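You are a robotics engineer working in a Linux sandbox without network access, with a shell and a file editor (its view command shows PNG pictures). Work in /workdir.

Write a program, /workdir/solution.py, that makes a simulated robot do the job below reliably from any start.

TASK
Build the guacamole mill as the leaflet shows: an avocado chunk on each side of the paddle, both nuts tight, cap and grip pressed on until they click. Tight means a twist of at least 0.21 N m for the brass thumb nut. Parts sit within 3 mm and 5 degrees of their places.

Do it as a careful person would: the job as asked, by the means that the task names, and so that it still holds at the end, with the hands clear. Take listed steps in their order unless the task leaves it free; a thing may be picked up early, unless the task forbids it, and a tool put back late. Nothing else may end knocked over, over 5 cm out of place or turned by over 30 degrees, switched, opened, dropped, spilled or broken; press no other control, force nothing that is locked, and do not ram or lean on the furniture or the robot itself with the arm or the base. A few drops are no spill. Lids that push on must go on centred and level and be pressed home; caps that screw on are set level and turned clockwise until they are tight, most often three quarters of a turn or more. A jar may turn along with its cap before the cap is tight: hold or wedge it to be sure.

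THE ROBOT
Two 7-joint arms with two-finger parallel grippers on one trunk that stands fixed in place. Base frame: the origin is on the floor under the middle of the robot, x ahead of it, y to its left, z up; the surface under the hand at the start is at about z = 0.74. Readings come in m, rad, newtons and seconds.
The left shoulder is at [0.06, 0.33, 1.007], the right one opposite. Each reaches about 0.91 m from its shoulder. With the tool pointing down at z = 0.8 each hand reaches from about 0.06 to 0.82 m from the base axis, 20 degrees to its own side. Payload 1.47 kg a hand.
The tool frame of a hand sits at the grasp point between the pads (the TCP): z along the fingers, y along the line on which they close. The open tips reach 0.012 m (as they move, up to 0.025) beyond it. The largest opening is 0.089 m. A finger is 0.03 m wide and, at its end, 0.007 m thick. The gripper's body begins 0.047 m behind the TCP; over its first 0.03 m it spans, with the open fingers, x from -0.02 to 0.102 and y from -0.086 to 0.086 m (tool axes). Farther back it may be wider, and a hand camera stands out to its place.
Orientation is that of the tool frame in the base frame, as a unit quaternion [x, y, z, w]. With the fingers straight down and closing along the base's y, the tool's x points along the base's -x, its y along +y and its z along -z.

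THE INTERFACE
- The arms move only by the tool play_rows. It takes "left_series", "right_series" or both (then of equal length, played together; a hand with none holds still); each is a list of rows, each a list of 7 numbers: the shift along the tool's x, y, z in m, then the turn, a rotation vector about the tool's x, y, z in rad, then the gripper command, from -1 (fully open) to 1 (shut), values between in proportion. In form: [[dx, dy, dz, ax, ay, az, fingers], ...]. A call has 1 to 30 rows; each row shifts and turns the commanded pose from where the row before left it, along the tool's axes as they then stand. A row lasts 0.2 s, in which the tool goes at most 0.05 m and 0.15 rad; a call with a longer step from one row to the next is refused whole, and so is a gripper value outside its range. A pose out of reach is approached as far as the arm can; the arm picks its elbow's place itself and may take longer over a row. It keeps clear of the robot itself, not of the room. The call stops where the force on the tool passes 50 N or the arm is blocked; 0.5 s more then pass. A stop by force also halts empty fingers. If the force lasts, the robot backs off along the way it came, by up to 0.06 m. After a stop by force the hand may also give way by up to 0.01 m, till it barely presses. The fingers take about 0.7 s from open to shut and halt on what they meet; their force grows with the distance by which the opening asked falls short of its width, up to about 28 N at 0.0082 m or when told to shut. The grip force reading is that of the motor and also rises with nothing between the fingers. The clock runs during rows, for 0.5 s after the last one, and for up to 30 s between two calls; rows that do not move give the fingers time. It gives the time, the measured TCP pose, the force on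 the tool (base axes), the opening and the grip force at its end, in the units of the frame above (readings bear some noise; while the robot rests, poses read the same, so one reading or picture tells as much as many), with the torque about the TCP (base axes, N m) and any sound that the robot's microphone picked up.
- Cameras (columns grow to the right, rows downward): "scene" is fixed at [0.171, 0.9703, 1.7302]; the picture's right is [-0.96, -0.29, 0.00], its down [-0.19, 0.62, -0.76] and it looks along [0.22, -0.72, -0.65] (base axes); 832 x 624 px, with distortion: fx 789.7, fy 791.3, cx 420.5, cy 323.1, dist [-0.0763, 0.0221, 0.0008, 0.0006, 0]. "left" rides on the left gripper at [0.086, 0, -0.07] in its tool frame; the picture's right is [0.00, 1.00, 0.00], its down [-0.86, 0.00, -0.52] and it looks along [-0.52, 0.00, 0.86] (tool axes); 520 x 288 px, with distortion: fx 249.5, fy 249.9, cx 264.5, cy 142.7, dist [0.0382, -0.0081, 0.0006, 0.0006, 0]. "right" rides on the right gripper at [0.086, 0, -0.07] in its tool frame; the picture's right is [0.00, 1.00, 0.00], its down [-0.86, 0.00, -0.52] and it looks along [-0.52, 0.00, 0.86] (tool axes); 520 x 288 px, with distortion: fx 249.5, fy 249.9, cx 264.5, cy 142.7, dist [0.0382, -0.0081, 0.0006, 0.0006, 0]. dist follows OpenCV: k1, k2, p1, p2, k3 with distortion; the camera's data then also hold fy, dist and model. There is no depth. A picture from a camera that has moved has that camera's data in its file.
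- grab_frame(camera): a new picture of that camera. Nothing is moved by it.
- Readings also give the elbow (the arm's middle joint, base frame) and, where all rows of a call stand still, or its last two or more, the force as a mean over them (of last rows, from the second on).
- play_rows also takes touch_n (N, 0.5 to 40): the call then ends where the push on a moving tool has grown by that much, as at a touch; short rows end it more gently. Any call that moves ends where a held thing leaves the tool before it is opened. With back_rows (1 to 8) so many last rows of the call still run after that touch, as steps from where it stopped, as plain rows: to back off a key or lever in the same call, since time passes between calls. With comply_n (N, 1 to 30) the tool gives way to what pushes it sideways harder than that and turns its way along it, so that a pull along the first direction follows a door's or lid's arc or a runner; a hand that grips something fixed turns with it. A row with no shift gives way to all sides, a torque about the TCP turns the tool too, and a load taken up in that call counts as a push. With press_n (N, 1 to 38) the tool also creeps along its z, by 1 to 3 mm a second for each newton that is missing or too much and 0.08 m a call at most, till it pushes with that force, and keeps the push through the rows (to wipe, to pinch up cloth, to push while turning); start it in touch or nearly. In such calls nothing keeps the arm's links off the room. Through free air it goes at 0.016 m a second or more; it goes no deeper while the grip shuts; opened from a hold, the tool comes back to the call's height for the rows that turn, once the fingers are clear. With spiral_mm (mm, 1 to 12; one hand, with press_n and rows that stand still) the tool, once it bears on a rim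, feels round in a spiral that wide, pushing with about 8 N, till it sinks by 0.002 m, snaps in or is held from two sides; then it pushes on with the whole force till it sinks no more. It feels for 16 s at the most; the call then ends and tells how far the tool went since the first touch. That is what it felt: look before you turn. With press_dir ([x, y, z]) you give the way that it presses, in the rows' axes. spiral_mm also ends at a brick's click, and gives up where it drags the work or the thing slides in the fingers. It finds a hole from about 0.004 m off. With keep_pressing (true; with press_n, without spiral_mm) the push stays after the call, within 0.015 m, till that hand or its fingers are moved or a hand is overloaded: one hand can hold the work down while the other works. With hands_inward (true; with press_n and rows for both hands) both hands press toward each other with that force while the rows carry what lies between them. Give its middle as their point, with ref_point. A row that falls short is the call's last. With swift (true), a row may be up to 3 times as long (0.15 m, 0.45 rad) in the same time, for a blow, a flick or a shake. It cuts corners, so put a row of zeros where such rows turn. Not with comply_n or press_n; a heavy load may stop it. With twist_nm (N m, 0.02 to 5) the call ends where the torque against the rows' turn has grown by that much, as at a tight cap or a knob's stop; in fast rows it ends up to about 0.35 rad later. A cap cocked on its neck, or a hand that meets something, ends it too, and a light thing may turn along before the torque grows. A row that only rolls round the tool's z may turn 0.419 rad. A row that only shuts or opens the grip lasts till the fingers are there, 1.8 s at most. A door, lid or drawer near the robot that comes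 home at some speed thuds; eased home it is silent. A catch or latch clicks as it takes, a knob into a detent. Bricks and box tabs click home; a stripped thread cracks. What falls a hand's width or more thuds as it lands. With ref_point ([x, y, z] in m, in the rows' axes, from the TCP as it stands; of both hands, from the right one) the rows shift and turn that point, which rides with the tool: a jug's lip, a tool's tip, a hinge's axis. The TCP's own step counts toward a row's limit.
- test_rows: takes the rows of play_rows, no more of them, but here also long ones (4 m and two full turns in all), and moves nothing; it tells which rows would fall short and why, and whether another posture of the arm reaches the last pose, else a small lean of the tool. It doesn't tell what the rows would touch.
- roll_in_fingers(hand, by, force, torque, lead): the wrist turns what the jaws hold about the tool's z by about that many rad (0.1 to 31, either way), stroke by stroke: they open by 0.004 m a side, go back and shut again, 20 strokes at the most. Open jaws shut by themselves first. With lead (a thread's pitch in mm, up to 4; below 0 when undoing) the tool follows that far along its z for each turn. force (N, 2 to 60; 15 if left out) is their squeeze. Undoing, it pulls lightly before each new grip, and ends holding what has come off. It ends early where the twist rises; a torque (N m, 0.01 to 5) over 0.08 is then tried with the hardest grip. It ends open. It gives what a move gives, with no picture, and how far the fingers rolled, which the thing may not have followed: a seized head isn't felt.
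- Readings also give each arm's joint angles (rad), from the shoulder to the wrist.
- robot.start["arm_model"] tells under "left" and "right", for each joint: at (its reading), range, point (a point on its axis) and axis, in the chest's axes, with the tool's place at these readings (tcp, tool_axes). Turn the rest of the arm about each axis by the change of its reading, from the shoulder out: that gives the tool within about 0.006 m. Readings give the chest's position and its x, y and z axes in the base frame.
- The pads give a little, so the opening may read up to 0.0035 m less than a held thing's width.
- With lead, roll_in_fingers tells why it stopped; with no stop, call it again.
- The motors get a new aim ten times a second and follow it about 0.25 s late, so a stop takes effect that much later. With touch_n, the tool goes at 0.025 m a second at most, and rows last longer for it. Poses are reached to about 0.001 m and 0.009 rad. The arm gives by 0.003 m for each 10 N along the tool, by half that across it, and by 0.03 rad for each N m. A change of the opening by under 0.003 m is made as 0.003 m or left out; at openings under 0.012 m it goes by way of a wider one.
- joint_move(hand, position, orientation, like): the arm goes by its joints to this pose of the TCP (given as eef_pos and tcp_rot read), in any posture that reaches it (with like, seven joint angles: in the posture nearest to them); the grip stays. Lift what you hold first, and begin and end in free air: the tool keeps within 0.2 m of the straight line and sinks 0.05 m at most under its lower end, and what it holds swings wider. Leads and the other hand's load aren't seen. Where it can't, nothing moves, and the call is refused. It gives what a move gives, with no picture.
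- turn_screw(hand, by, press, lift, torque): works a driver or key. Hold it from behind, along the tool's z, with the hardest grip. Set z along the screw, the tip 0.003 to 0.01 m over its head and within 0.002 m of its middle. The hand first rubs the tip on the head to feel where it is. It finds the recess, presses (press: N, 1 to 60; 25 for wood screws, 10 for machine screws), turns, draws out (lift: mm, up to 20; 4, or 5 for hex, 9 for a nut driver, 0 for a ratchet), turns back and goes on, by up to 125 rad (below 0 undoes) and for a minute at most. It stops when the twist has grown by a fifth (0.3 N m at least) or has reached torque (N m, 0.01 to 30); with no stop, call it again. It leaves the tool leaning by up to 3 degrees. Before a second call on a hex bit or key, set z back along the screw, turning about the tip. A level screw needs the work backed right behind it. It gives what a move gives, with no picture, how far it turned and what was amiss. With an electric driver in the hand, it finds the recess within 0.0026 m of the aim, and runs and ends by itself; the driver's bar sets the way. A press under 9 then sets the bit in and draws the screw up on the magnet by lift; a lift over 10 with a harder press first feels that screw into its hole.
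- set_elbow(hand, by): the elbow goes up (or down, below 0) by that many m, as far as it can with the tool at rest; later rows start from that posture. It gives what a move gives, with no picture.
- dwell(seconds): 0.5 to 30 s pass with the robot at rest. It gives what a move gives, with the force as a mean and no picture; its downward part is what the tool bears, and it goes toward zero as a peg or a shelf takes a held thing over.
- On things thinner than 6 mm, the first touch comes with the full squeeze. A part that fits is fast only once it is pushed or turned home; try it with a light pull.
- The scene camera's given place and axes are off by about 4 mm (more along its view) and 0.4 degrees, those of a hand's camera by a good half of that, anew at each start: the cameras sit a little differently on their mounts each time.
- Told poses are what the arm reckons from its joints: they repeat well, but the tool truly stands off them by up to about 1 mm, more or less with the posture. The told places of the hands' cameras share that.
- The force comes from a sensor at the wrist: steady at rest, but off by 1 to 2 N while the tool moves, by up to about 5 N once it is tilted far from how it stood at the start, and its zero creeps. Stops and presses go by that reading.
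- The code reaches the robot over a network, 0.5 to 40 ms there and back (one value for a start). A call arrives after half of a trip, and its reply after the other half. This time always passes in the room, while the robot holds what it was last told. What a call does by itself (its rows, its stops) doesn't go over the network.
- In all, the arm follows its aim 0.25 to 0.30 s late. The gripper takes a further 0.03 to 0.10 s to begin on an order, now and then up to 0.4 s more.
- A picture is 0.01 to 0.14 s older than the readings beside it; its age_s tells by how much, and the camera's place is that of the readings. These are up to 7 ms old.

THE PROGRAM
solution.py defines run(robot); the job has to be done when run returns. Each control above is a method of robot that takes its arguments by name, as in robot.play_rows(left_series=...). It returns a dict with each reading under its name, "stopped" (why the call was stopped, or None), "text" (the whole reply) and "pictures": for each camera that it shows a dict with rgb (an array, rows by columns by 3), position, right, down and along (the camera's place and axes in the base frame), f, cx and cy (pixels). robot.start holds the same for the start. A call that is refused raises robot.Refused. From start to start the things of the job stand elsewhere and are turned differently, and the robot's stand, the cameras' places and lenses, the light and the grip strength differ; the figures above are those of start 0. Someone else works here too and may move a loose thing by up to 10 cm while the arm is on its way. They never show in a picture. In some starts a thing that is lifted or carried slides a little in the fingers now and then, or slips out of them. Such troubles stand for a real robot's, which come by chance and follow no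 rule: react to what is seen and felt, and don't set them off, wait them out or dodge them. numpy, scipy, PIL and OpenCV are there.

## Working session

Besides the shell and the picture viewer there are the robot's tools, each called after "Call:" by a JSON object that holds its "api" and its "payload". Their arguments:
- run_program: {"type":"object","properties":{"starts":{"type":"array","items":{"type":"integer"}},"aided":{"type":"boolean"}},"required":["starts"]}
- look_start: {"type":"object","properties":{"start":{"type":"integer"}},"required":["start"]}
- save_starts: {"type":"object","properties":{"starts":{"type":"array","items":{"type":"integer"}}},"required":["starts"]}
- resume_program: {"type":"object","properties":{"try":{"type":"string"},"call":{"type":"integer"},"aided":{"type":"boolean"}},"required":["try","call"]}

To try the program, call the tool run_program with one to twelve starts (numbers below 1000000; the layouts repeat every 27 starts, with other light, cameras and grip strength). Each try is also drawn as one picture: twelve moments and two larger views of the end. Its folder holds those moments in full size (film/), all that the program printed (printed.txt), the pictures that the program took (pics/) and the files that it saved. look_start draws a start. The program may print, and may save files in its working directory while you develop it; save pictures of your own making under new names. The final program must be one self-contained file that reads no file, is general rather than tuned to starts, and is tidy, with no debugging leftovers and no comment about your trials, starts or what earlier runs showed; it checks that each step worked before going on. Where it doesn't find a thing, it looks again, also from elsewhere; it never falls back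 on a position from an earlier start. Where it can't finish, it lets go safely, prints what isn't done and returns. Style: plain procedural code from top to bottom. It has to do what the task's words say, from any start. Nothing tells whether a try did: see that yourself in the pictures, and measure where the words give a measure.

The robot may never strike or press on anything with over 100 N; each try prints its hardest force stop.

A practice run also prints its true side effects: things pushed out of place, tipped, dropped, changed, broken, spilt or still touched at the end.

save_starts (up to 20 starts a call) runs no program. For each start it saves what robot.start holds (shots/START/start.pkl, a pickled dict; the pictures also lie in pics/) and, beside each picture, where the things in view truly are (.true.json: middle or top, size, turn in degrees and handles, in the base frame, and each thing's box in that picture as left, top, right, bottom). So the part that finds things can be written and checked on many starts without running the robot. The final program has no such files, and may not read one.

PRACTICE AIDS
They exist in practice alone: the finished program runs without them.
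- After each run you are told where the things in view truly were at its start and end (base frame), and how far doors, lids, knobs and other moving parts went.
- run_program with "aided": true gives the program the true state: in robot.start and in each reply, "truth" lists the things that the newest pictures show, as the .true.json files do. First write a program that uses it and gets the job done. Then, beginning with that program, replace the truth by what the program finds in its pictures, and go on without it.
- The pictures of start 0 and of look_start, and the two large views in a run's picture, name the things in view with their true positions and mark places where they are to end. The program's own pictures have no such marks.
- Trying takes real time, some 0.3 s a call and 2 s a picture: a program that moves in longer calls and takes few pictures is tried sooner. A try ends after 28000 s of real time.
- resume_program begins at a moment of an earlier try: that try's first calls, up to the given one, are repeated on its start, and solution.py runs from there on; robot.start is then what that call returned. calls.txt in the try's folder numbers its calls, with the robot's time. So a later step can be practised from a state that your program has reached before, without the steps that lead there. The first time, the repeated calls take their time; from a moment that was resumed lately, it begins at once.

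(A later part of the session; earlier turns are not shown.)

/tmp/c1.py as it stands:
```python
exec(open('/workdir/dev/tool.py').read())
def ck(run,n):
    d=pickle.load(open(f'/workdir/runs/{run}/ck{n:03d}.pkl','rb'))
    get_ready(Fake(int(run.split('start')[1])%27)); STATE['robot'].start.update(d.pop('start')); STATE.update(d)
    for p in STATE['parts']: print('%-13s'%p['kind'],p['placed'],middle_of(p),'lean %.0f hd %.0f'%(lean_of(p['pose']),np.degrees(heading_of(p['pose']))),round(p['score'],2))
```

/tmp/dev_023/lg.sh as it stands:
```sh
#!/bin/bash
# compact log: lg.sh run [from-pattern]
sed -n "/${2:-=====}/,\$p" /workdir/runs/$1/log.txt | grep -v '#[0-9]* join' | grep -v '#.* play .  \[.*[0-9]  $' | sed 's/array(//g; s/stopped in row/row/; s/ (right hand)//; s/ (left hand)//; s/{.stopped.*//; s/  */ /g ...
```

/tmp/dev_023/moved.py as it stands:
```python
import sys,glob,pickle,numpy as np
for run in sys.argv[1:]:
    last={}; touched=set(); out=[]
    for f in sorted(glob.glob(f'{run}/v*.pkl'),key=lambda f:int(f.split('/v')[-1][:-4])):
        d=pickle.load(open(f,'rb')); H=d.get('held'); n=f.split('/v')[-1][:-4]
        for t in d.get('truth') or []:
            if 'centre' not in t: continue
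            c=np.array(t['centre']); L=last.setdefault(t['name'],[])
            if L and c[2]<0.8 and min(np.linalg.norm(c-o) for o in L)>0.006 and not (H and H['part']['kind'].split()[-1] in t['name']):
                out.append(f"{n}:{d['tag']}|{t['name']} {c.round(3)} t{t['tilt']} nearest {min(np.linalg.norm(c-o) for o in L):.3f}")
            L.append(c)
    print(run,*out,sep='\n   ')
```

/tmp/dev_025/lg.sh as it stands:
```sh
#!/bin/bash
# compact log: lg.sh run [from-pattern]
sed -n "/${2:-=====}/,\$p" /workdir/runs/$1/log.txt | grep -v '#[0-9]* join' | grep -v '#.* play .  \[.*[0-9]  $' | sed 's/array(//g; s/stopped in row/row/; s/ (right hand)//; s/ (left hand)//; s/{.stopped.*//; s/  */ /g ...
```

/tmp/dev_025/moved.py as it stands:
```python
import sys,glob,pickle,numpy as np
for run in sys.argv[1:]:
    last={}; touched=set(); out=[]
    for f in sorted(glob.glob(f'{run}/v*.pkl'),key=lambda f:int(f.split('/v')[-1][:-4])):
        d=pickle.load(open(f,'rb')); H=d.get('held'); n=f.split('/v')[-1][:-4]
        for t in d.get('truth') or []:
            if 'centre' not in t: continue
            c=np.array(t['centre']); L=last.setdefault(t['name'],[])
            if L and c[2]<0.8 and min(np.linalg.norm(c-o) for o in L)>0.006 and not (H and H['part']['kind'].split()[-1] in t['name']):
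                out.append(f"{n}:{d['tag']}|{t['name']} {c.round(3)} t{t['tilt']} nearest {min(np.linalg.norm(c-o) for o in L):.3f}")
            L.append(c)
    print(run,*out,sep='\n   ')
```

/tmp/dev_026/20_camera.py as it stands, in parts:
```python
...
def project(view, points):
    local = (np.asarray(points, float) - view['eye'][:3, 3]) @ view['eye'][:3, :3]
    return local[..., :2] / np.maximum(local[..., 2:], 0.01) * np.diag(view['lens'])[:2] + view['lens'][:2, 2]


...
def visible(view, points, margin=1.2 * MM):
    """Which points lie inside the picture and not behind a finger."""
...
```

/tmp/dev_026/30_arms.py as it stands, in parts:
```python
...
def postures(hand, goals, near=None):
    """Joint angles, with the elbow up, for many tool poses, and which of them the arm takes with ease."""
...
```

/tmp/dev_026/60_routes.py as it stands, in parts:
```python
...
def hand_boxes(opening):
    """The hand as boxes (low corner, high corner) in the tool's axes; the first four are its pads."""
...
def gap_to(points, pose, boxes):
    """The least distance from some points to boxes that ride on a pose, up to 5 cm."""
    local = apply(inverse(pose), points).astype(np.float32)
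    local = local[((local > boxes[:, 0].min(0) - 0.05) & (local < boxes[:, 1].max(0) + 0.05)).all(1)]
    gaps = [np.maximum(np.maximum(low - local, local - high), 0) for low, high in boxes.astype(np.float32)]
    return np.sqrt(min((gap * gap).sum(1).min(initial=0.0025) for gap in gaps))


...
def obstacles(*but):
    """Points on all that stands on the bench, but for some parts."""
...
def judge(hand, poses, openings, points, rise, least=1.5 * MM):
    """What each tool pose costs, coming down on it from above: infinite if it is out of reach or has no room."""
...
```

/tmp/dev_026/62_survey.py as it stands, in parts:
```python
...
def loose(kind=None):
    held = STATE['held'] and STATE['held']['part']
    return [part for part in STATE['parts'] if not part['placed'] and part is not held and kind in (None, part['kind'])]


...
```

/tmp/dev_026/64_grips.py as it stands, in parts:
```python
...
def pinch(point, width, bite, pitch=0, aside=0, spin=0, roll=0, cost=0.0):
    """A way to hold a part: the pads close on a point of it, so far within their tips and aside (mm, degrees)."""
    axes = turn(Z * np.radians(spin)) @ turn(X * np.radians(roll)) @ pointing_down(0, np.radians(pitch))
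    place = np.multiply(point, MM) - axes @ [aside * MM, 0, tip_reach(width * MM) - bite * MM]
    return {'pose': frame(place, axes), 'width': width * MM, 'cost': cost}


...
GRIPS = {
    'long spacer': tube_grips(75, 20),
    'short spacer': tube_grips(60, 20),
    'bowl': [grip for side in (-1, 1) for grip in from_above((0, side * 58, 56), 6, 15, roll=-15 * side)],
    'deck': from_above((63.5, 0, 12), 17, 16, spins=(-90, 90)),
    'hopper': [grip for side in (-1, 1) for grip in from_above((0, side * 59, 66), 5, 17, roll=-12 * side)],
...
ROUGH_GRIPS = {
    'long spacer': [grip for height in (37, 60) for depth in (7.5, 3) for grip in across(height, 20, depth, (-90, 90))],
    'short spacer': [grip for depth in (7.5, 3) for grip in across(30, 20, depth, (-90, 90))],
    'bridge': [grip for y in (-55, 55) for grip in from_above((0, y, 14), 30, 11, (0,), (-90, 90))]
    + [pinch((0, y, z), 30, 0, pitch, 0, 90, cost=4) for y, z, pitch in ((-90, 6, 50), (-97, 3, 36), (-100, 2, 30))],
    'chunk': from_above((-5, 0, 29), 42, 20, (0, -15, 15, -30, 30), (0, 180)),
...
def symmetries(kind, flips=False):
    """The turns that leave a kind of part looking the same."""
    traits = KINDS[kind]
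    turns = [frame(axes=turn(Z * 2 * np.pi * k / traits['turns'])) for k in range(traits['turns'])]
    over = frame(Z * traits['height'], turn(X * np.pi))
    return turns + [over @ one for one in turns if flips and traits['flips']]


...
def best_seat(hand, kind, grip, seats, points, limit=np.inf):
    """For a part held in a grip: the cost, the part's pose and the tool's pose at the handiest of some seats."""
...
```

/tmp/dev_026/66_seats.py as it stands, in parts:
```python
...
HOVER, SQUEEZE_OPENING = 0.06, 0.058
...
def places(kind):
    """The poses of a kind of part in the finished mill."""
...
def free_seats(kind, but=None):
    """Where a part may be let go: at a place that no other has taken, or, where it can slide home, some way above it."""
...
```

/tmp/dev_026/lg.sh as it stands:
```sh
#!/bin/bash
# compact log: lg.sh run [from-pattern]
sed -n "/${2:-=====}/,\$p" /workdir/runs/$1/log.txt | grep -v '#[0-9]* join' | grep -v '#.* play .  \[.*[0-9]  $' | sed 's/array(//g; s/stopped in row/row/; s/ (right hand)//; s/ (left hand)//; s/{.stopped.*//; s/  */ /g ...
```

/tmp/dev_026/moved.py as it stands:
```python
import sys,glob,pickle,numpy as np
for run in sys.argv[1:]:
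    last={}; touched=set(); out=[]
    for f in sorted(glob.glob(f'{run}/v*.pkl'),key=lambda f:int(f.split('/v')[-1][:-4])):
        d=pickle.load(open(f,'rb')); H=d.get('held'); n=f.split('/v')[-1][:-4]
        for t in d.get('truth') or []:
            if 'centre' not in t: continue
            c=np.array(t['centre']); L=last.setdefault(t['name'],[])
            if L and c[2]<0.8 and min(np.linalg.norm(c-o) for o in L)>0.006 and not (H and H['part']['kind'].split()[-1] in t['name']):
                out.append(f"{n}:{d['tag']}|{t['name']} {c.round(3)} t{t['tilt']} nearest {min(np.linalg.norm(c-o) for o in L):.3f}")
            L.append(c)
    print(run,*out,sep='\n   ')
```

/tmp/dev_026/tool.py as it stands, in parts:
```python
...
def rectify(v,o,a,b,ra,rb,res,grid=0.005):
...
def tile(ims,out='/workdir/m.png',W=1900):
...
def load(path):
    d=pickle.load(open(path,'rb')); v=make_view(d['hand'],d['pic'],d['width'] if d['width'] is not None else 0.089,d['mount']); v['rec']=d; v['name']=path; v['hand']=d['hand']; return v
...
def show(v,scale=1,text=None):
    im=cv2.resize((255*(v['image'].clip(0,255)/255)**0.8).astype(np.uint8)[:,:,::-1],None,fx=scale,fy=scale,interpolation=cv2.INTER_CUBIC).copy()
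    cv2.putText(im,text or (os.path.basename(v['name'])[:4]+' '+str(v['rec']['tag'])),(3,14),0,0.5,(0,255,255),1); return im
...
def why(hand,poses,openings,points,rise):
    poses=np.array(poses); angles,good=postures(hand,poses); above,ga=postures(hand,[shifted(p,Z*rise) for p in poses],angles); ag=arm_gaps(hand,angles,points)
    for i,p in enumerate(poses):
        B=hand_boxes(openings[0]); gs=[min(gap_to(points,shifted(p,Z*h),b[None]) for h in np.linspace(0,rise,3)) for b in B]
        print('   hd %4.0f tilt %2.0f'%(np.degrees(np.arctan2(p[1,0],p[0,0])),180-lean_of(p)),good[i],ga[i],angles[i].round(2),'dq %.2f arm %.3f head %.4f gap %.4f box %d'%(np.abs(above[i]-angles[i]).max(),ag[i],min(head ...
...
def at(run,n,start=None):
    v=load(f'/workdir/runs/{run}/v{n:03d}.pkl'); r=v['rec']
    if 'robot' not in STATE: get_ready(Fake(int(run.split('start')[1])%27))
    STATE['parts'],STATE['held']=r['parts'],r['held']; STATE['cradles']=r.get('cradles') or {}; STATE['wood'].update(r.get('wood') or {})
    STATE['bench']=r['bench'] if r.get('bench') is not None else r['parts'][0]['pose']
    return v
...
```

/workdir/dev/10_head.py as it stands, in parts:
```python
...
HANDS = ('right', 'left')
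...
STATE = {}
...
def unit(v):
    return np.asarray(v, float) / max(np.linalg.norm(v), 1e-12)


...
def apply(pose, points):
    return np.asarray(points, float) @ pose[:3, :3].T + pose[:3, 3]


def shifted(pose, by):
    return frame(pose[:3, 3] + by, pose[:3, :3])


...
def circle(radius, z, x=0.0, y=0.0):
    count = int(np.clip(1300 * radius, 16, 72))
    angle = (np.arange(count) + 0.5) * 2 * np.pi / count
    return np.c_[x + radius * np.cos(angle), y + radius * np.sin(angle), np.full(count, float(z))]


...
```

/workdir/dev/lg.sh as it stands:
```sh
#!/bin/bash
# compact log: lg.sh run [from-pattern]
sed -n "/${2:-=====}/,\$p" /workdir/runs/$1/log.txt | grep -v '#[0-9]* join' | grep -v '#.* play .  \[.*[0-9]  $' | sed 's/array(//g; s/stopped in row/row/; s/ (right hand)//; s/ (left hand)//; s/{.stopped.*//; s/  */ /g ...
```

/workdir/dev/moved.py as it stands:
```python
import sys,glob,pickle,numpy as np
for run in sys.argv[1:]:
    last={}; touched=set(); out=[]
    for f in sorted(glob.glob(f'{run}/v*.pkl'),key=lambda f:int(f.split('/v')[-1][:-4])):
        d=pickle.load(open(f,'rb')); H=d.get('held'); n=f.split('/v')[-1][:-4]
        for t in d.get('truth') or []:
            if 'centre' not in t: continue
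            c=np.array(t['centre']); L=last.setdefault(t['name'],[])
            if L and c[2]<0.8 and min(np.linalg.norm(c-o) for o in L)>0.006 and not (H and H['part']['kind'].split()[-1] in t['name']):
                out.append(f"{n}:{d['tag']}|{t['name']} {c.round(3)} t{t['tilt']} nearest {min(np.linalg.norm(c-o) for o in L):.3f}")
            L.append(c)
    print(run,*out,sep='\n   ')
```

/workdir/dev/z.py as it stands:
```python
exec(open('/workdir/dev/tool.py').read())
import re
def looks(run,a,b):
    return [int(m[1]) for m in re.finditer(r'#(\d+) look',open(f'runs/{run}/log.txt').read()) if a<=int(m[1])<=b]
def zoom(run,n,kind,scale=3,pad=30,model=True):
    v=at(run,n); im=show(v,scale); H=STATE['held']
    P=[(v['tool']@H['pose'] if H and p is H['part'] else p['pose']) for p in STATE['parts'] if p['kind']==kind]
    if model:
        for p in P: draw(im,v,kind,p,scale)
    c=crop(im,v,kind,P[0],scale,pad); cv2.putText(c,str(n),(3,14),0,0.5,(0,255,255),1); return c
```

```bash
cd /workdir; python3 dev/moved.py runs/01[5-9]_* runs/02[0-6]_* 2>&1 | grep -v "^runs.*XX" | awk '/^runs/{r=$0;next}{print r,$0}' | cut -c1-150 | grep -v "chunk\|deck|bearing" | head -70
```

```text
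runs/015_start6    366:bridge|brass thumb nut [ 0.444 -0.582  0.759] t0 nearest 0.185
runs/016_start6    366:bridge|brass thumb nut [ 0.444 -0.582  0.759] t0 nearest 0.185
runs/017_start6    366:bridge|brass thumb nut [ 0.444 -0.582  0.759] t0 nearest 0.185
runs/017_start6    390:bridge|bearing bridge [ 0.669 -0.557  0.747] t0 nearest 0.068
runs/018_start6    390:bridge|brass thumb nut [ 0.444 -0.582  0.759] t0 nearest 0.185
runs/019_start6    429:bridge|brass thumb nut [ 0.444 -0.582  0.759] t0 nearest 0.185
runs/020_start6    431:nut|brass thumb nut [ 0.444 -0.582  0.759] t0 nearest 0.185
runs/023_start57    004:None|long spacer [ 0.397 -0.519  0.749] t90 nearest 0.403
runs/023_start57    004:None|brass thumb nut [ 0.382 -0.333  0.759] t0 nearest 0.123
runs/023_start57    010:None|short spacer [ 0.609 -0.528  0.749] t90 nearest 0.159
runs/023_start57    501:short spacer|short spacer [ 0.715 -0.289  0.749] t90 nearest 0.062
runs/023_start65    005:None|long spacer [ 0.285 -0.364  0.789] t0 nearest 0.278
runs/023_start65    005:None|short spacer [ 0.591 -0.489  0.782] t0 nearest 0.281
runs/023_start65    005:None|brass thumb nut [ 0.619 -0.41   0.754] t65 nearest 0.163
runs/023_start65    408:bridge|bearing bridge [0.348 0.249 0.759] t0 nearest 0.067
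runs/023_start65    501:nut|brass thumb nut [ 0.566 -0.28   0.759] t0 nearest 0.062
runs/023_start68    005:None|long spacer [ 0.672 -0.449  0.749] t90 nearest 0.085
runs/023_start68    005:None|short spacer [ 0.399 -0.525  0.782] t0 nearest 0.175
runs/023_start68    005:None|brass thumb nut [ 0.481 -0.544  0.754] t90 nearest 0.202
runs/023_start68    670:nut|brass thumb nut [ 0.7   -0.469  0.747] t180 nearest 0.067
runs/023_start72    005:None|long spacer [ 0.804 -0.449  0.749] t90 nearest 0.032
runs/023_start72    005:None|brass thumb nut [ 0.482 -0.51   0.759] t0 nearest 0.091
runs/023_start72    011:None|short spacer [ 0.595 -0.565  0.749] t90 nearest 0.153
runs/024_start107    004:None|long spacer [ 0.68  -0.43   0.789] t0 nearest 0.126
runs/024_start107    004:None|short spacer [ 0.628 -0.466  0.782] t0 nearest 0.184
runs/024_start107    010:None|brass thumb nut [ 0.539 -0.494  0.754] t90 nearest 0.171
runs/024_start107    054:nut|brass thumb nut [ 0.409 -0.522  0.755] t90 nearest 0.059
runs/024_start107    081:nut|brass thumb nut [ 0.417 -0.114  0.759] t0 nearest 0.070
runs/024_start81    005:None|long spacer [ 0.401 -0.397  0.789] t0 nearest 0.372
runs/024_start81    005:None|short spacer [ 0.634 -0.501  0.782] t0 nearest 0.163
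runs/024_start81    005:None|brass thumb nut [ 0.471 -0.555  0.759] t0 nearest 0.170
runs/024_start81    055:nut|brass thumb nut [0.489 0.139 0.759] t0 nearest 0.061
runs/024_start82    004:None|short spacer [ 0.481 -0.309  0.782] t0 nearest 0.103
runs/024_start82    004:None|brass thumb nut [ 0.558 -0.404  0.759] t0 nearest 0.243
runs/024_start82    008:None|long spacer [ 0.652 -0.375  0.789] t0 nearest 0.230
runs/024_start82    054:nut|brass thumb nut [ 0.522 -0.531  0.747] t0 nearest 0.059
runs/024_start86    003:None|long spacer [ 0.338 -0.321  0.789] t0 nearest 0.246
runs/024_start86    003:None|short spacer [ 0.247 -0.24   0.782] t0 nearest 0.285
runs/024_start86    003:None|brass thumb nut [ 0.269 -0.491  0.75 ] t30 nearest 0.179
runs/024_start86    055:nut|brass thumb nut [ 0.635 -0.486  0.747] t0 nearest 0.057
runs/024_start88    005:None|long spacer [ 0.7   -0.46   0.789] t0 nearest 0.163
runs/024_start88    005:None|short spacer [ 0.636 -0.459  0.782] t0 nearest 0.215
runs/024_start88    005:None|brass thumb nut [ 0.38  -0.329  0.749] t25 nearest 0.070
runs/024_start88    048:nut|brass thumb nut [ 0.414 -0.162  0.759] t0 nearest 0.061
runs/024_start92    005:None|long spacer [ 0.285 -0.364  0.789] t0 nearest 0.278
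runs/024_start92    005:None|short spacer [ 0.591 -0.489  0.782] t0 nearest 0.281
runs/024_start92    009:None|brass thumb nut [ 0.619 -0.41   0.754] t65 nearest 0.163
runs/024_start92    056:nut|brass thumb nut [ 0.717 -0.343  0.747] t0 nearest 0.064
runs/024_start95    004:None|long spacer [ 0.672 -0.449  0.749] t90 nearest 0.085
runs/024_start95    004:None|short spacer [ 0.399 -0.525  0.782] t0 nearest 0.175
runs/024_start95    004:None|brass thumb nut [ 0.481 -0.544  0.754] t90 nearest 0.202
runs/024_start95    055:nut|brass thumb nut [ 0.679 -0.538  0.754] t90 nearest 0.063
runs/024_start95    087:nut|brass thumb nut [ 0.718 -0.348  0.747] t0 nearest 0.074
runs/024_start97    003:None|long spacer [ 0.525 -0.369  0.789] t0 nearest 0.235
runs/024_start97    007:None|brass thumb nut [ 0.372 -0.446  0.759] t0 nearest 0.307
runs/024_start97    009:None|short spacer [ 0.514 -0.518  0.749] t90 nearest 0.236
runs/024_start97    048:nut|brass thumb nut [ 0.716 -0.35   0.747] t0 nearest 0.061
runs/025_start113    004:None|long spacer [ 0.338 -0.321  0.789] t0 nearest 0.246
runs/025_start113    004:None|short spacer [ 0.247 -0.24   0.782] t0 nearest 0.285
runs/025_start113    004:None|brass thumb nut [ 0.269 -0.491  0.75 ] t30 nearest 0.179
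runs/025_start113    257:sieve|sieve disc [0.338 0.231 0.761] t0 nearest 0.079
runs/025_start84    005:None|long spacer [ 0.397 -0.519  0.749] t90 nearest 0.403
runs/025_start84    005:None|brass thumb nut [ 0.382 -0.333  0.759] t0 nearest 0.123
runs/025_start84    009:None|short spacer [ 0.466 -0.468  0.782] t0 nearest 0.159
runs/025_start84    159:long spacer|hopper deck [0.579 0.278 0.767] t0 nearest 0.038
runs/025_start93    004:None|brass thumb nut [ 0.398 -0.515  0.759] t0 nearest 0.219
runs/025_start93    008:None|long spacer [ 0.66  -0.427  0.789] t0 nearest 0.227
runs/025_start93    008:None|short spacer [ 0.711 -0.508  0.749] t90 nearest 0.358
runs/025_start93    156:deck|brass shaft cap [0.711 0.363 0.749] t0 nearest 0.060
runs/025_start99    004:None|long spacer [ 0.804 -0.449  0.749] t90 nearest 0.032
```

```bash
cd /workdir; cat > /tmp/c2.py <<'E'
exec(open('/tmp/c1.py').read())
ck('026_start99',721)
part=loose('chunk')[0]
others=obstacles(part)
place=places('chunk')[0]
for x,pitch in ((-7,13),(-7,11),(-7,9),(-5,9),(-3,8),(-3,6),(0,6),(0,4),(3,4),(3,2),(6,0),(6,2)):
    g=pinch((x, 0, 19), 42, 4.5, pitch, 0, 180)
    o=''
    for short in (0.002,0.005,0.009,0.016,0.025,0.032):
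        p=shifted(place,Z*short)@g['pose']; rise=0.058-short
        a,good=postures('right',[p]); ab,ga=postures('right',[shifted(p,Z*rise)],a)
        gap=min(gap_to(others,shifted(p,Z*h),hand_boxes(0.046)) for h in np.linspace(0,rise,12))
        o+=' | %d%d %.2f %.2f g%.1f'%(good[0],ga[0],a[0,3],ab[0,3],gap*1000)
    print(x,pitch,o)
E
python3 /tmp/c2.py | tail -12
```

```text
-7 13  | 00 0.40 0.63 g0.0 | 00 0.40 0.64 g0.9 | 00 0.40 0.63 g1.6 | 00 0.40 0.65 g3.1 | 00 0.47 0.59 g5.0 | 00 0.51 0.55 g6.4
-7 11  | 10 0.69 0.33 g0.0 | 10 0.67 0.33 g1.1 | 10 0.65 0.33 g2.0 | 10 0.61 0.33 g3.3 | 00 0.53 0.47 g5.2 | 00 0.41 0.47 g5.5
-7 9  | 10 0.84 0.52 g0.0 | 10 0.83 0.52 g0.0 | 10 0.82 0.52 g1.0 | 10 0.79 0.52 g1.0 | 10 0.76 0.52 g2.7 | 10 0.73 0.52 g3.1
-5 9  | 10 0.82 0.40 g0.4 | 10 0.81 0.40 g0.9 | 10 0.79 0.40 g1.5 | 10 0.76 0.40 g2.3 | 10 0.72 0.40 g4.2 | 10 0.69 0.40 g4.9
-3 8  | 10 0.85 0.56 g0.0 | 10 0.85 0.56 g0.2 | 10 0.83 0.56 g1.0 | 10 0.81 0.56 g2.1 | 10 0.77 0.56 g3.7 | 10 0.74 0.56 g4.8
-3 6  | 11 0.97 0.77 g0.0 | 11 0.96 0.77 g0.0 | 11 0.95 0.77 g0.2 | 11 0.93 0.77 g0.3 | 11 0.90 0.77 g3.1 | 11 0.88 0.77 g3.2
0 6  | 11 0.93 0.72 g0.0 | 11 0.93 0.72 g0.0 | 11 0.92 0.72 g0.0 | 11 0.90 0.72 g0.0 | 11 0.87 0.72 g1.0 | 11 0.84 0.72 g2.5
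0 4  | 11 1.03 0.87 g0.0 | 11 1.03 0.87 g0.0 | 11 1.02 0.87 g0.0 | 11 1.00 0.87 g0.1 | 11 0.98 0.87 g1.3 | 11 0.96 0.87 g2.9
3 4  | 11 1.00 0.83 g0.0 | 11 1.00 0.83 g0.0 | 11 0.99 0.83 g0.0 | 11 0.97 0.83 g0.0 | 11 0.94 0.83 g0.2 | 11 0.92 0.83 g1.0
3 2  | 11 1.09 0.94 g0.0 | 11 1.09 0.94 g0.0 | 11 1.08 0.94 g0.0 | 11 1.06 0.94 g0.0 | 11 1.04 0.94 g0.2 | 11 1.02 0.94 g1.0
6 0  | 11 1.15 1.01 g0.0 | 11 1.14 1.01 g0.0 | 11 1.13 1.01 g0.0 | 11 1.12 1.01 g0.0 | 11 1.10 1.01 g0.0 | 11 1.08 1.01 g1.0
6 2  | 11 1.07 0.91 g0.0 | 11 1.06 0.91 g0.0 | 11 1.05 0.91 g0.0 | 11 1.04 0.91 g0.0 | 11 1.01 0.91 g0.0 | 11 0.99 0.91 g0.8
```

```bash
cd /workdir; for r in 84 113 140; do echo "--- $r"; grep -n "=====\|SETBACK\|plan \|aside\|off " runs/026_start$r/log.txt | cut -c1-120 | awk -F: '{print $2 $3}' | tr -s ' ' | sed 's/ real.*//' | tr '\n' ';' | sed 's/===== /\n/g' | tail -32; echo; done
```

```text
--- 84
deck checkpoint 198; 387.6 off deck 0.0004 0.0; 387.6 
hopper checkpoint 202; 390.3 plan left 0.83 0.027 tool lean 12; 424.2 
hopper checkpoint 226; 429.1 off hopper 0.0006 0.0; 429.1 
sieve checkpoint 230; 431.5 plan left 2.65 0.044 tool lean 0; 473.9 
sieve checkpoint 255; 478.8 off sieve 0.0006 0.0; 478.8 
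paddle checkpoint 259; 484.6 plan right 0.44 0.032 tool lean 0; 527.1 
paddle checkpoint 290; 529.8 off paddle 0.0005 0.1; 529.8 
chunk checkpoint 293; 538.4 plan right 5.84 0.064 tool lean 13; 581.5 
chunk checkpoint 321; 587.0 off chunk 0.0011 0.9; 587.0 
chunk checkpoint 325; 595.4 plan right 6.29 0.064 tool lean 13; 636.3 
chunk checkpoint 353; 642.2 off chunk 0.003 1.2; 642.2 
short spacer checkpoint 357; 647.0 plan right 0.97 0.041999999999999996 tool lean 0; 683.2 
short spacer checkpoint 384; 685.5 off short spacer 0.0008 0.0; 685.5 
short spacer checkpoint 386; 689.0 plan right 2.91 0.041999999999999996 tool lean 44; 733.1 
short spacer checkpoint 415; 736.5 off short spacer 0.0007 0.0; 736.5 
bridge checkpoint 417; 740.8 plan right 1.47 0.052 tool lean 0; 781.4 
bridge checkpoint 449; 784.6 off bridge 0.0008 0.0; 784.6 
nut checkpoint 451; 793.0 plan right 2.07 0.051000000000000004 tool lean 0; 971.6 
nut checkpoint 484; 973.6 off nut 0.0006 0.0; 973.6 
nut checkpoint 486; 978.8 plan right 2.08 0.051000000000000004 tool lean 0;1185.0 
nut checkpoint 517;1188.7 off nut 0.0004 0.0;1188.7 
crank checkpoint 519;1196.0 plan right 0.99 0.046 tool lean 0;1234.7 
crank checkpoint 547;1238.0 off crank 0.0002 0.3;1238.0 
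cap checkpoint 549;1240.2 plan right 2.34 0.040999999999999995 tool lean 0;1281.1 
cap checkpoint 575;1284.3 off cap 0.0006 0.0;1284.3 
grip checkpoint 577;1330.9 SETBACK there is no way to move the grip aside;1330.9 
grip checkpoint 596;1383.5 SETBACK there is no way to move the grip aside;1383.5 
grip checkpoint 616;1436.0 SETBACK there is no way to move the grip aside;1436.0 
grip checkpoint 636;1489.0 SETBACK there is no way to move the grip aside;1489.0 
grip checkpoint 656;1541.2 SETBACK there is no way to move the grip aside;1541.2 
grip checkpoint 676;1595.1 SETBACK there is no way to move the grip aside;1595.1 
grip checkpoint 696;1646.9 SETBACK there is no way to move the grip aside;
--- 113
paddle checkpoint 274; 508.1 off paddle 0.0015 0.1; 508.1 
chunk checkpoint 277; 516.5 plan right 5.84 0.064 tool lean 13; 561.1 
chunk checkpoint 305; 567.2 off chunk 0.002 1.5; 567.2 
chunk checkpoint 309; 575.2 plan right 7.15 0.054000000000000006 tool lean 13; 617.6 
chunk checkpoint 337; 625.7 off chunk 0.0015 2.0; 625.7 
short spacer checkpoint 341; 630.5 plan right 0.96 0.041999999999999996 tool lean 0; 666.7 
short spacer checkpoint 369; 669.2 off short spacer 0.0002 0.0; 669.2 
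short spacer checkpoint 371; 674.0 plan right 2.39 0.041999999999999996 tool lean 15; 717.5 
short spacer checkpoint 397; 719.9 off short spacer 0.0013 0.0; 719.9 
bridge checkpoint 399; 725.1 plan right 0.97 0.052 tool lean 0; 767.0 
bridge checkpoint 432; 770.4 off bridge 0.0007 0.0; 770.4 
nut checkpoint 434; 779.6 plan right 2.01 0.051000000000000004 tool lean 0; 958.9 
nut checkpoint 467; 960.8 off nut 0.0009 0.0; 960.8 
nut checkpoint 469; 980.0 aside nut right 5.3 0.051000000000000004;1016.0 
nut checkpoint 497;1028.5 SETBACK there is no way to move the nut aside;1028.5 
nut checkpoint 507;1043.0 SETBACK there is no way to move the nut aside;1043.0 
nut checkpoint 517;1057.4 SETBACK there is no way to move the nut aside;1057.4 
nut checkpoint 527;1071.9 SETBACK there is no way to move the nut aside;1071.9 
nut checkpoint 537;1079.3 plan right 2.07 0.051000000000000004 tool lean 0;1306.1 
nut checkpoint 576;1308.2 off nut 0.0012 0.0;1308.2 
crank checkpoint 578;1310.0 plan right 1.4 0.046 tool lean 0;1432.6 SETBACK the crank does not find its way in;1454.4 
crank checkpoint 659;1461.8 plan right 1.15 0.046 tool lean 0;1508.2 
crank checkpoint 692;1511.7 off crank 0.0018 0.8;1511.7 
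cap checkpoint 694;1530.2 aside cap right 9.67 0.031;1570.7 
cap checkpoint 724;1589.7 aside cap right 0.56 0.040999999999999995;1615.4 
cap checkpoint 749;1620.3 plan right 5.26 0.040999999999999995 tool lean 45;1725.0 SETBACK the cap does not click;1747.5 
cap checkpoint 826;1763.0 SETBACK there is no way to move the cap aside;1763.0 
cap checkpoint 838;1776.8 SETBACK there is no way to move the cap aside;1776.8 
cap checkpoint 848;1791.0 SETBACK there is no way to move the cap aside;1791.0 
cap checkpoint 858;1805.3 SETBACK there is no way to move the cap aside;1805.3 
cap checkpoint 868;1819.4 SETBACK there is no way to move the cap aside;1819.4 
cap checkpoint 878;1833.7 SETBACK there is no way to move the cap aside;
--- 140
paddle checkpoint 273; 492.8 plan right 0.45 0.032 tool lean 0; 537.2 
paddle checkpoint 304; 540.0 off paddle 0.0012 0.3; 540.0 
chunk checkpoint 307; 549.0 plan right 5.87 0.064 tool lean 13; 592.7 
chunk checkpoint 336; 598.8 off chunk 0.0024 1.5; 598.8 
chunk checkpoint 340; 606.5 plan right 7.03 0.054000000000000006 tool lean 13; 646.9 
chunk checkpoint 368; 654.6 off chunk 0.0004 0.4; 654.6 
short spacer checkpoint 372; 659.4 plan right 0.97 0.041999999999999996 tool lean 0; 695.4 
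short spacer checkpoint 399; 697.5 off short spacer 0.0005 0.0; 697.5 
short spacer checkpoint 401; 702.3 plan right 2.4 0.041999999999999996 tool lean 15; 741.9 
short spacer checkpoint 425; 744.2 off short spacer 0.0008 0.0; 744.2 
bridge checkpoint 427; 750.0 plan right 0.97 0.052 tool lean 0; 790.7 
bridge checkpoint 459; 794.0 off bridge 0.0011 0.0; 794.0 
nut checkpoint 461; 802.8 plan right 2.01 0.051000000000000004 tool lean 0; 988.2 
nut checkpoint 495; 990.5 off nut 0.0002 0.0; 990.5 
nut checkpoint 497;1011.2 aside nut right 3.74 0.051000000000000004;1040.6 
nut checkpoint 524;1045.7 plan right 2.06 0.051000000000000004 tool lean 0;1220.7 
nut checkpoint 555;1222.5 off nut 0.0008 0.0;1222.5 
crank checkpoint 557;1229.5 plan right 1.11 0.046 tool lean 0;1269.3 
crank checkpoint 585;1272.7 off crank 0.0021 0.2;1272.7 
cap checkpoint 587;1282.2 plan left 6.81 0.040999999999999995 tool lean 45;1319.9 SETBACK the cap does not click;1340.8 
cap checkpoint 629;1356.5 plan left 7.73 0.040999999999999995 tool lean 45;1450.7 SETBACK the cap does not go into its place;1467.2 
cap checkpoint 700;1482.9 plan left 8.45 0.040999999999999995 tool lean 30;1535.8 SETBACK the cap does not go into its place;1559.7 
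cap checkpoint 751;1575.5 plan left 8.82 0.040999999999999995 tool lean 45;1617.6 SETBACK the cap does not click;1635.3 
cap checkpoint 797;1650.9 plan left 9.82 0.040999999999999995 tool lean 45;1669.7 SETBACK there is no room to set the cap down as it is held;1678.6 
cap checkpoint 826;1709.3 aside cap right 9.02 0.031;1745.7 
cap checkpoint 859;1768.1 aside cap left 7.85 0.040999999999999995;1797.1 
cap checkpoint 888;1820.3 aside cap left 7.67 0.040999999999999995;1835.6 SETBACK there is no room to set the cap down as it is held;1844.5 
cap checkpoint 915;1871.3 aside cap left 7.83 0.040999999999999995;1903.5 
cap checkpoint 940;1919.5 aside cap left 7.77 0.040999999999999995;1944.9 
cap checkpoint 965;1962.2 aside cap left 7.57 0.040999999999999995;1994.4 
cap checkpoint 990;2012.3 aside cap left 7.84 0.040999999999999995;2045.3 
cap checkpoint 1015;2063.1 aside cap left 7.81 0.040999999999999995;2081.3 SETBACK there is no room to set the cap down as it is held;
```

```bash
cd /workdir; cat > /tmp/c2.py <<'E'
exec(open('/tmp/c1.py').read())
import time
ck('026_start84',596)
part=loose('grip')[0]
seats=free_seats('grip'); others=obstacles(part); points=obstacles()
stands=[part['pose'] @ one for one in symmetries('grip', flips=True)]
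print('axis',part['pose'][:3,2])
for hand in HANDS:
  for g in GRIPS['grip']+ROUGH_GRIPS['grip']:
    c,s,t=best_seat(hand,'grip',g,seats,others)
    options=[st@g['pose'] for st in stands if (st@g['pose'])[2,2]<-0.45]
    print(hand, np.round(g['pose'][:3,2],2), np.round(g['pose'][:3,0],2), 'seat',round(c,2), 'pick', len(options) and judge(hand,options,[g['width']+.006,g['width']],points,HOVER).round(1))
    if options and hand=='right': why(hand,sorted(options,key=lambda p:p[2,2])[:1],[g['width']+.006,g['width']],points,HOVER)
E
python3 /tmp/c2.py; W=200 dev/lg.sh 026_start84 "grip checkpoint 577" | head -40
```

```text
base          True [ 0.5645 -0.0501  0.7632] lean 0 hd 0 0.99
leaflet       True [0.8157 0.0463 0.8713] lean 0 hd -2 1.0
long spacer   True [0.5637 0.0412 0.8117] lean 0 hd 30 0.65
long spacer   True [ 0.5651 -0.1411  0.8117] lean 0 hd -60 0.73
bowl          True [ 0.563  -0.0494  0.8022] lean 0 hd 75 0.99
deck          True [ 0.5644 -0.0505  0.8552] lean 0 hd -180 0.96
hopper        True [ 0.5638 -0.0505  0.9088] lean 0 hd -45 0.79
sieve         True [ 0.5637 -0.0498  0.8478] lean 0 hd -30 0.36
paddle        True [ 0.5647 -0.0506  0.864 ] lean 0 hd 0 0.9
chunk         True [ 0.594  -0.0494  0.8643] lean 0 hd 3 0.42
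chunk         True [ 0.5333 -0.0495  0.8643] lean 0 hd 179 0.58
short spacer  True [ 0.5653 -0.1417  0.8912] lean 0 hd 30 0.73
short spacer  True [0.5645 0.0413 0.8912] lean 0 hd 120 0.42
bridge        True [ 0.5654 -0.0507  0.9278] lean 0 hd 0 0.6
nut           True [0.5643 0.0407 0.9418] lean 0 hd 90 0.58
nut           True [ 0.5657 -0.1425  0.9418] lean 0 hd 90 0.67
crank         True [ 0.5651 -0.0822  0.9599] lean 3 hd 0 0.63
cap           True [ 0.565  -0.0523  0.9767] lean 0 hd 90 0.92
grip          False [ 0.4071 -0.1535  0.7637] lean 88 hd 88 0.95
axis [0.0384 0.9988 0.0307]
right [ 0.  0. -1.] [1. 0. 0.] seat 0.32 pick 0
right [-0.26  0.   -0.97] [ 0.97  0.   -0.26] seat 0.3 pick 0
right [ 0.26  0.   -0.97] [0.97 0.   0.26] seat 0.31 pick 0
right [-0.71  0.   -0.71] [ 0.71  0.   -0.71] seat 1.28 pick [inf inf inf inf inf inf inf]
   hd  -92 tilt 43 True True [ 0.77  0.48  0.    2.04 -0.52  1.26  2.7 ] dq 0.13 arm 0.026 head 0.0023 gap 0.0000 box 1
right [ 0.71  0.   -0.71] [0.71 0.   0.71] seat 1.58 pick [inf inf inf inf inf inf inf]
   hd   88 tilt 43 True True [ 0.77  0.48  0.    2.04 -0.52  1.26 -0.44] dq 0.13 arm 0.026 head 0.0002 gap 0.0000 box 0
right [-0.87  0.   -0.5 ] [ 0.5   0.   -0.87] seat 1.92 pick [inf inf inf inf inf inf inf]
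   hd  -92 tilt 28 True True [ 0.66  0.3   0.    2.25 -0.45  0.98  2.6 ] dq 0.15 arm 0.033 head 0.0023 gap 0.0000 box 1
right [ 0.87  0.   -0.5 ] [0.5  0.   0.87] seat 2.19 pick [inf inf inf inf inf inf inf]
   hd   88 tilt 28 True True [ 0.66  0.3   0.    2.25 -0.45  0.98 -0.54] dq 0.15 arm 0.033 head 0.0023 gap 0.0000 box 0
right [-0.5   0.   -0.87] [ 0.87  0.   -0.5 ] seat 0.5 pick [inf inf inf inf inf]
   hd  -92 tilt 58 True True [ 0.85  0.69  0.    1.82 -0.57  1.54  2.76] dq 0.13 arm 0.019 head 0.0023 gap 0.0000 box 1
right [ 0.5   0.   -0.87] [0.87 0.   0.5 ] seat 0.44 pick [inf inf inf inf inf]
   hd   88 tilt 58 True True [ 0.85  0.69  0.    1.82 -0.57  1.54 -0.38] dq 0.13 arm 0.020 head -0.0333 gap 0.0000 box 0
right [-1.  0. -0.] [ 0.  0. -1.] seat 1.34 pick [inf inf inf inf inf inf inf inf inf]
   hd  -92 tilt  2 True True [0.47 0.11 0.   2.55 0.06 0.47 2.03] dq 0.20 arm 0.049 head 0.0019 gap 0.0000 box 1
right [ 1.  0. -0.] [0. 0. 1.] seat 1.9 pick [inf inf inf inf inf inf inf inf inf]
   hd   88 tilt  2 True True [ 0.47  0.11  0.    2.55  0.06  0.47 -1.11] dq 0.20 arm 0.049 head 0.0019 gap 0.0000 box 0
left [ 0.  0. -1.] [1. 0. 0.] seat inf pick 0
left [-0.26  0.   -0.97] [ 0.97  0.   -0.26] seat 0.83 pick 0
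left [ 0.26  0.   -0.97] [0.97 0.   0.26] seat 0.3 pick 0
left [-0.71  0.   -0.71] [ 0.71  0.   -0.71] seat 1.67 pick [inf inf inf inf inf inf inf]
left [ 0.71  0.   -0.71] [0.71 0.   0.71] seat 1.77 pick [inf inf inf inf inf inf inf]
left [-0.87  0.   -0.5 ] [ 0.5   0.   -0.87] seat inf pick [inf inf inf inf inf inf inf]
left [ 0.87  0.   -0.5 ] [0.5  0.   0.87] seat 2.19 pick [inf inf inf inf inf inf inf]
left [-0.5   0.   -0.87] [ 0.87  0.   -0.5 ] seat 0.76 pick [inf inf inf inf inf]
left [ 0.5   0.   -0.87] [0.87 0.   0.5 ] seat 0.75 pick [inf inf inf inf inf]
left [-1.  0. -0.] [ 0.  0. -1.] seat 1.76 pick [inf inf inf inf inf inf inf inf inf]
left [ 1.  0. -0.] [0. 0. 1.] seat 1.98 pick [inf inf inf inf inf inf inf inf inf]
1284.3 ===== grip checkpoint 577 real 74688
1291.9 #579 play r {'touch_n': 8} [ 0.3689 -0.1537 0.8566] F [-0.2, 0.5, 0.7] T [-0.09, 0.03, -0.05] w 0.0273 0.0 
1291.9 #580 look right
1291.9 close look grip [(0.95, [ 0.4071, -0.1538, 0.7647]), 90)]
1304.0 #583 play r {'touch_n': 8} [ 0.4077 -0.1421 0.8537] F [-0.1, 0.5, 0.5] T [-0.08, -0.02, 0.01] w 0.0273 0.0 
1304.7 #584 play r {'touch_n': 8} [ 0.4078 -0.1419 0.8484] F [0.0, 0.5, 0.1] T [-0.09, 0.0, 0.01] w 0.0273 0.0 
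1304.7 #585 look right
1304.7 close look grip [(0.96, [ 0.4072, -0.1535, 0.7643]), 89)]
1304.7 hole grip top shows True 0.96 60
1318.3 #588 play r {'touch_n': 8} [ 0.3695 -0.1532 0.8561] F [0.0, 0.7, 0.7] T [-0.11, 0.04, -0.05] w 0.0273 0.1 
1318.3 #589 look right
1318.3 close look grip [(0.95, [ 0.407 , -0.1537, 0.7643]), 89)]
1330.2 #592 play r {'touch_n': 8} [ 0.4076 -0.1413 0.8531] F [0.1, 0.5, 0.4] T [-0.08, 0.0, 0.01] w 0.0273 0.1 
1330.9 #593 play r {'touch_n': 8} [ 0.4076 -0.1416 0.8482] F [-0.1, 0.5, 0.5] T [-0.09, -0.02, 0.0] w 0.0273 0.1 
1330.9 #594 look right
1330.9 close look grip [(0.95, [ 0.4071, -0.1535, 0.7637]), 88)]
1330.9 hole grip top shows True 0.96 57
1330.9 SETBACK there is no way to move the grip aside
1330.9 #595 look right
1330.9 #596 look left
1330.9 ===== grip checkpoint 596 real 74761
1344.5 #599 play r {'touch_n': 8} [ 0.3696 -0.1536 0.8555] F [-0.2, 0.6, 0.8] T [-0.1, 0.02, -0.06] w 0.0273 0.0 
1344.5 #600 look right
1344.5 close look grip [(0.95, [ 0.4071, -0.1538, 0.7637]), 88)]
1356.4 #603 play r {'touch_n': 8} [ 0.4078 -0.1418 0.8527] F [0.1, 0.6, 0.5] T [-0.09, 0.0, 0.0] w 0.0273 0.0 
1357.1 #604 play r {'touch_n': 8} [ 0.4076 -0.1421 0.8476] F [0.1, 0.6, 0.4] T [-0.1, 0.01, 0.0] w 0.0273 0.1 
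1357.1 #605 look right
1357.1 close look grip [(0.93, [ 0.4071, -0.1537, 0.7632]), 88)]
1357.1 hole grip top shows True 0.96 56
1371.0 #608 play r {'touch_n': 8} [ 0.3696 -0.1537 0.8555] F [0.1, 0.6, 0.6] T [-0.09, 0.04, -0.05] w 0.0273 0.1 
1371.0 #609 look right
1371.0 close look grip [(0.95, [ 0.4071, -0.1536, 0.7632]), 88)]
1382.8 #612 play r {'touch_n': 8} [ 0.4071 -0.1416 0.8521] F [-0.1, 0.5, 0.4] T [-0.09, -0.03, 0.0] w 0.0273 0.1 
1383.5 #613 play r {'touch_n': 8} [ 0.4076 -0.1415 0.8474] F [0.0, 0.4, 0.6] T [-0.07, -0.02, 0.01] w 0.0273 0.0 
1383.5 #614 look right
1383.5 close look grip [(0.94, [ 0.4072, -0.1534, 0.763 ]), 87)]
1383.5 hole grip top shows True 0.96 62
1383.5 SETBACK there is no way to move the grip aside
1383.5 #615 look right
1383.5 #616 look left
```

```bash
cd /workdir; cat > /tmp/c3.py <<'E'
exec(open('/workdir/dev/z.py').read())
run='026_start84'
L=looks(run,0,600); print(L)
ims=[]
for n in (580,585,5,6):
    try:
        v=at(run,n); im=show(v,1.8)
        for k,P in STATE['cradles'].items():
            for p in project(v,P[P[:,2]<P[:,2].min()+0.001][::7]): cv2.circle(im,tuple(np.int32(p*1.8).tolist()),1,(0,255,0),-1)
        ims.append(im)
    except Exception as e: print(e)
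tile(ims)
for k,P in at(run,580)['rec']['cradles'].items(): print(k,P.min(0),P.max(0))
E
python3 /tmp/c3.py
```

```text
[5, 7, 9, 11, 13, 16, 18, 22, 26, 31, 36, 41, 55, 59, 62, 67, 73, 87, 91, 93, 95, 97, 100, 102, 105, 110, 115, 122, 126, 138, 142, 148, 153, 160, 168, 172, 178, 183, 189, 202, 204, 207, 212, 218, 230, 232, 236, 241, 247, 259, 262, 266, 271, 276, 282, 293, 296, 302, 307, 313, 325, 329, 334, 339, 345, 357, 361, 364, 369, 374, 386, 389, 392, 397, 404, 417, 421, 424, 429, 435, 451, 453, 455, 458, 463, 469, 477, 479, 481, 486, 488, 490, 493, 498, 503, 510, 512, 514, 519, 522, 528, 533, 538, 549, 551, 556, 561, 566, 577, 580, 585, 589, 594, 595, 596, 600]
list index out of range
[Errno 2] No such file or directory: '/workdir/runs/026_start84/v006.pkl'
bridge [ 0.43   -0.1597  0.7608] [0.4601 0.0603 0.7666]
deck [0.5126 0.1296 0.7611] [0.6566 0.3536 0.7654]
crank [ 0.3681 -0.0244  0.7609] [0.3922 0.0636 0.7657]
```

View /workdir/m.png

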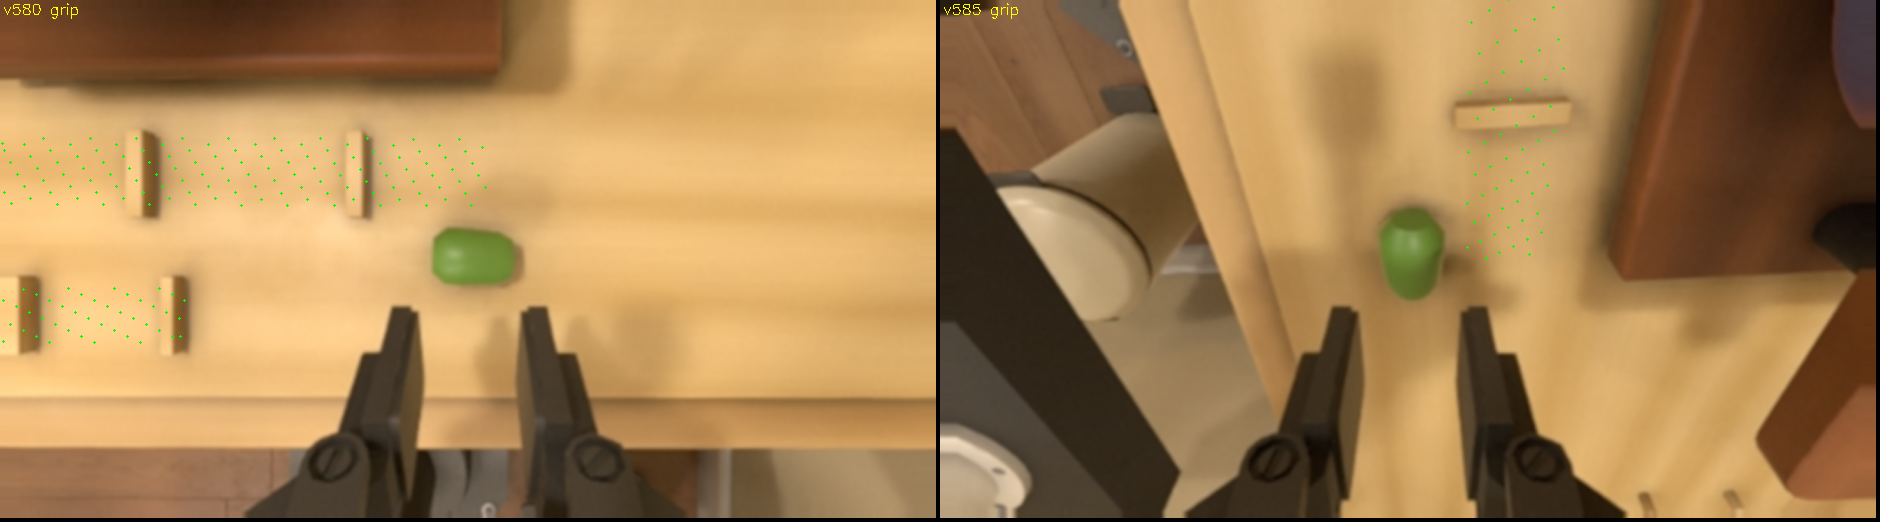

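```bash
cd /workdir; cat > /tmp/c3.py <<'E'
exec(open('/workdir/dev/z.py').read())
ims=[]
for run in ('026_start84','026_start140','026_start113'):
    first=pickle.load(open(sorted(glob.glob(f'runs/{run}/ck*.pkl'))[0],'rb'))
    for kind,(ra,rb) in (('bridge',((-.12,.12),(-.03,.03))),('crank',((-.1,.04),(-.03,.03))),('deck',((-.13,.13),(-.1,.1)))):
        P=[p for p in first['parts'] if p['kind']==kind][0]['pose']
        best=None
        for n in looks(run,0,2000):
            d=pickle.load(open(f'runs/{run}/v{n:03d}.pkl','rb'))
            if kind not in (d.get('cradles') or {}) or d['held']: continue
            v=at(run,n); c=apply(P,np.array([[x,y,0] for x in np.linspace(*rb,3) for y in np.linspace(*ra,5)])*0.8)
            s=visible(v,c).mean()+0.3*unit(v['eye'][:3,3]-P[:3,3])[2]-np.linalg.norm(v['eye'][:3,3]-P[:3,3])
            if best is None or s>best[0]: best=(s,n)
        if best:
            v=at(run,best[1]); o=P[:3,3].copy(); o[2]=0.761
            im=rectify(v,o,P[:3,1],P[:3,0],ra,rb,0.0004,0.01); cv2.putText(im,f'{run[4:]} {kind} {best[1]} z{P[2,3]:.3f}',(3,14),0,0.5,(0,0,0),1); ims.append(im)
tile(ims)
E
python3 /tmp/c3.py
```

```text
(no output)
```

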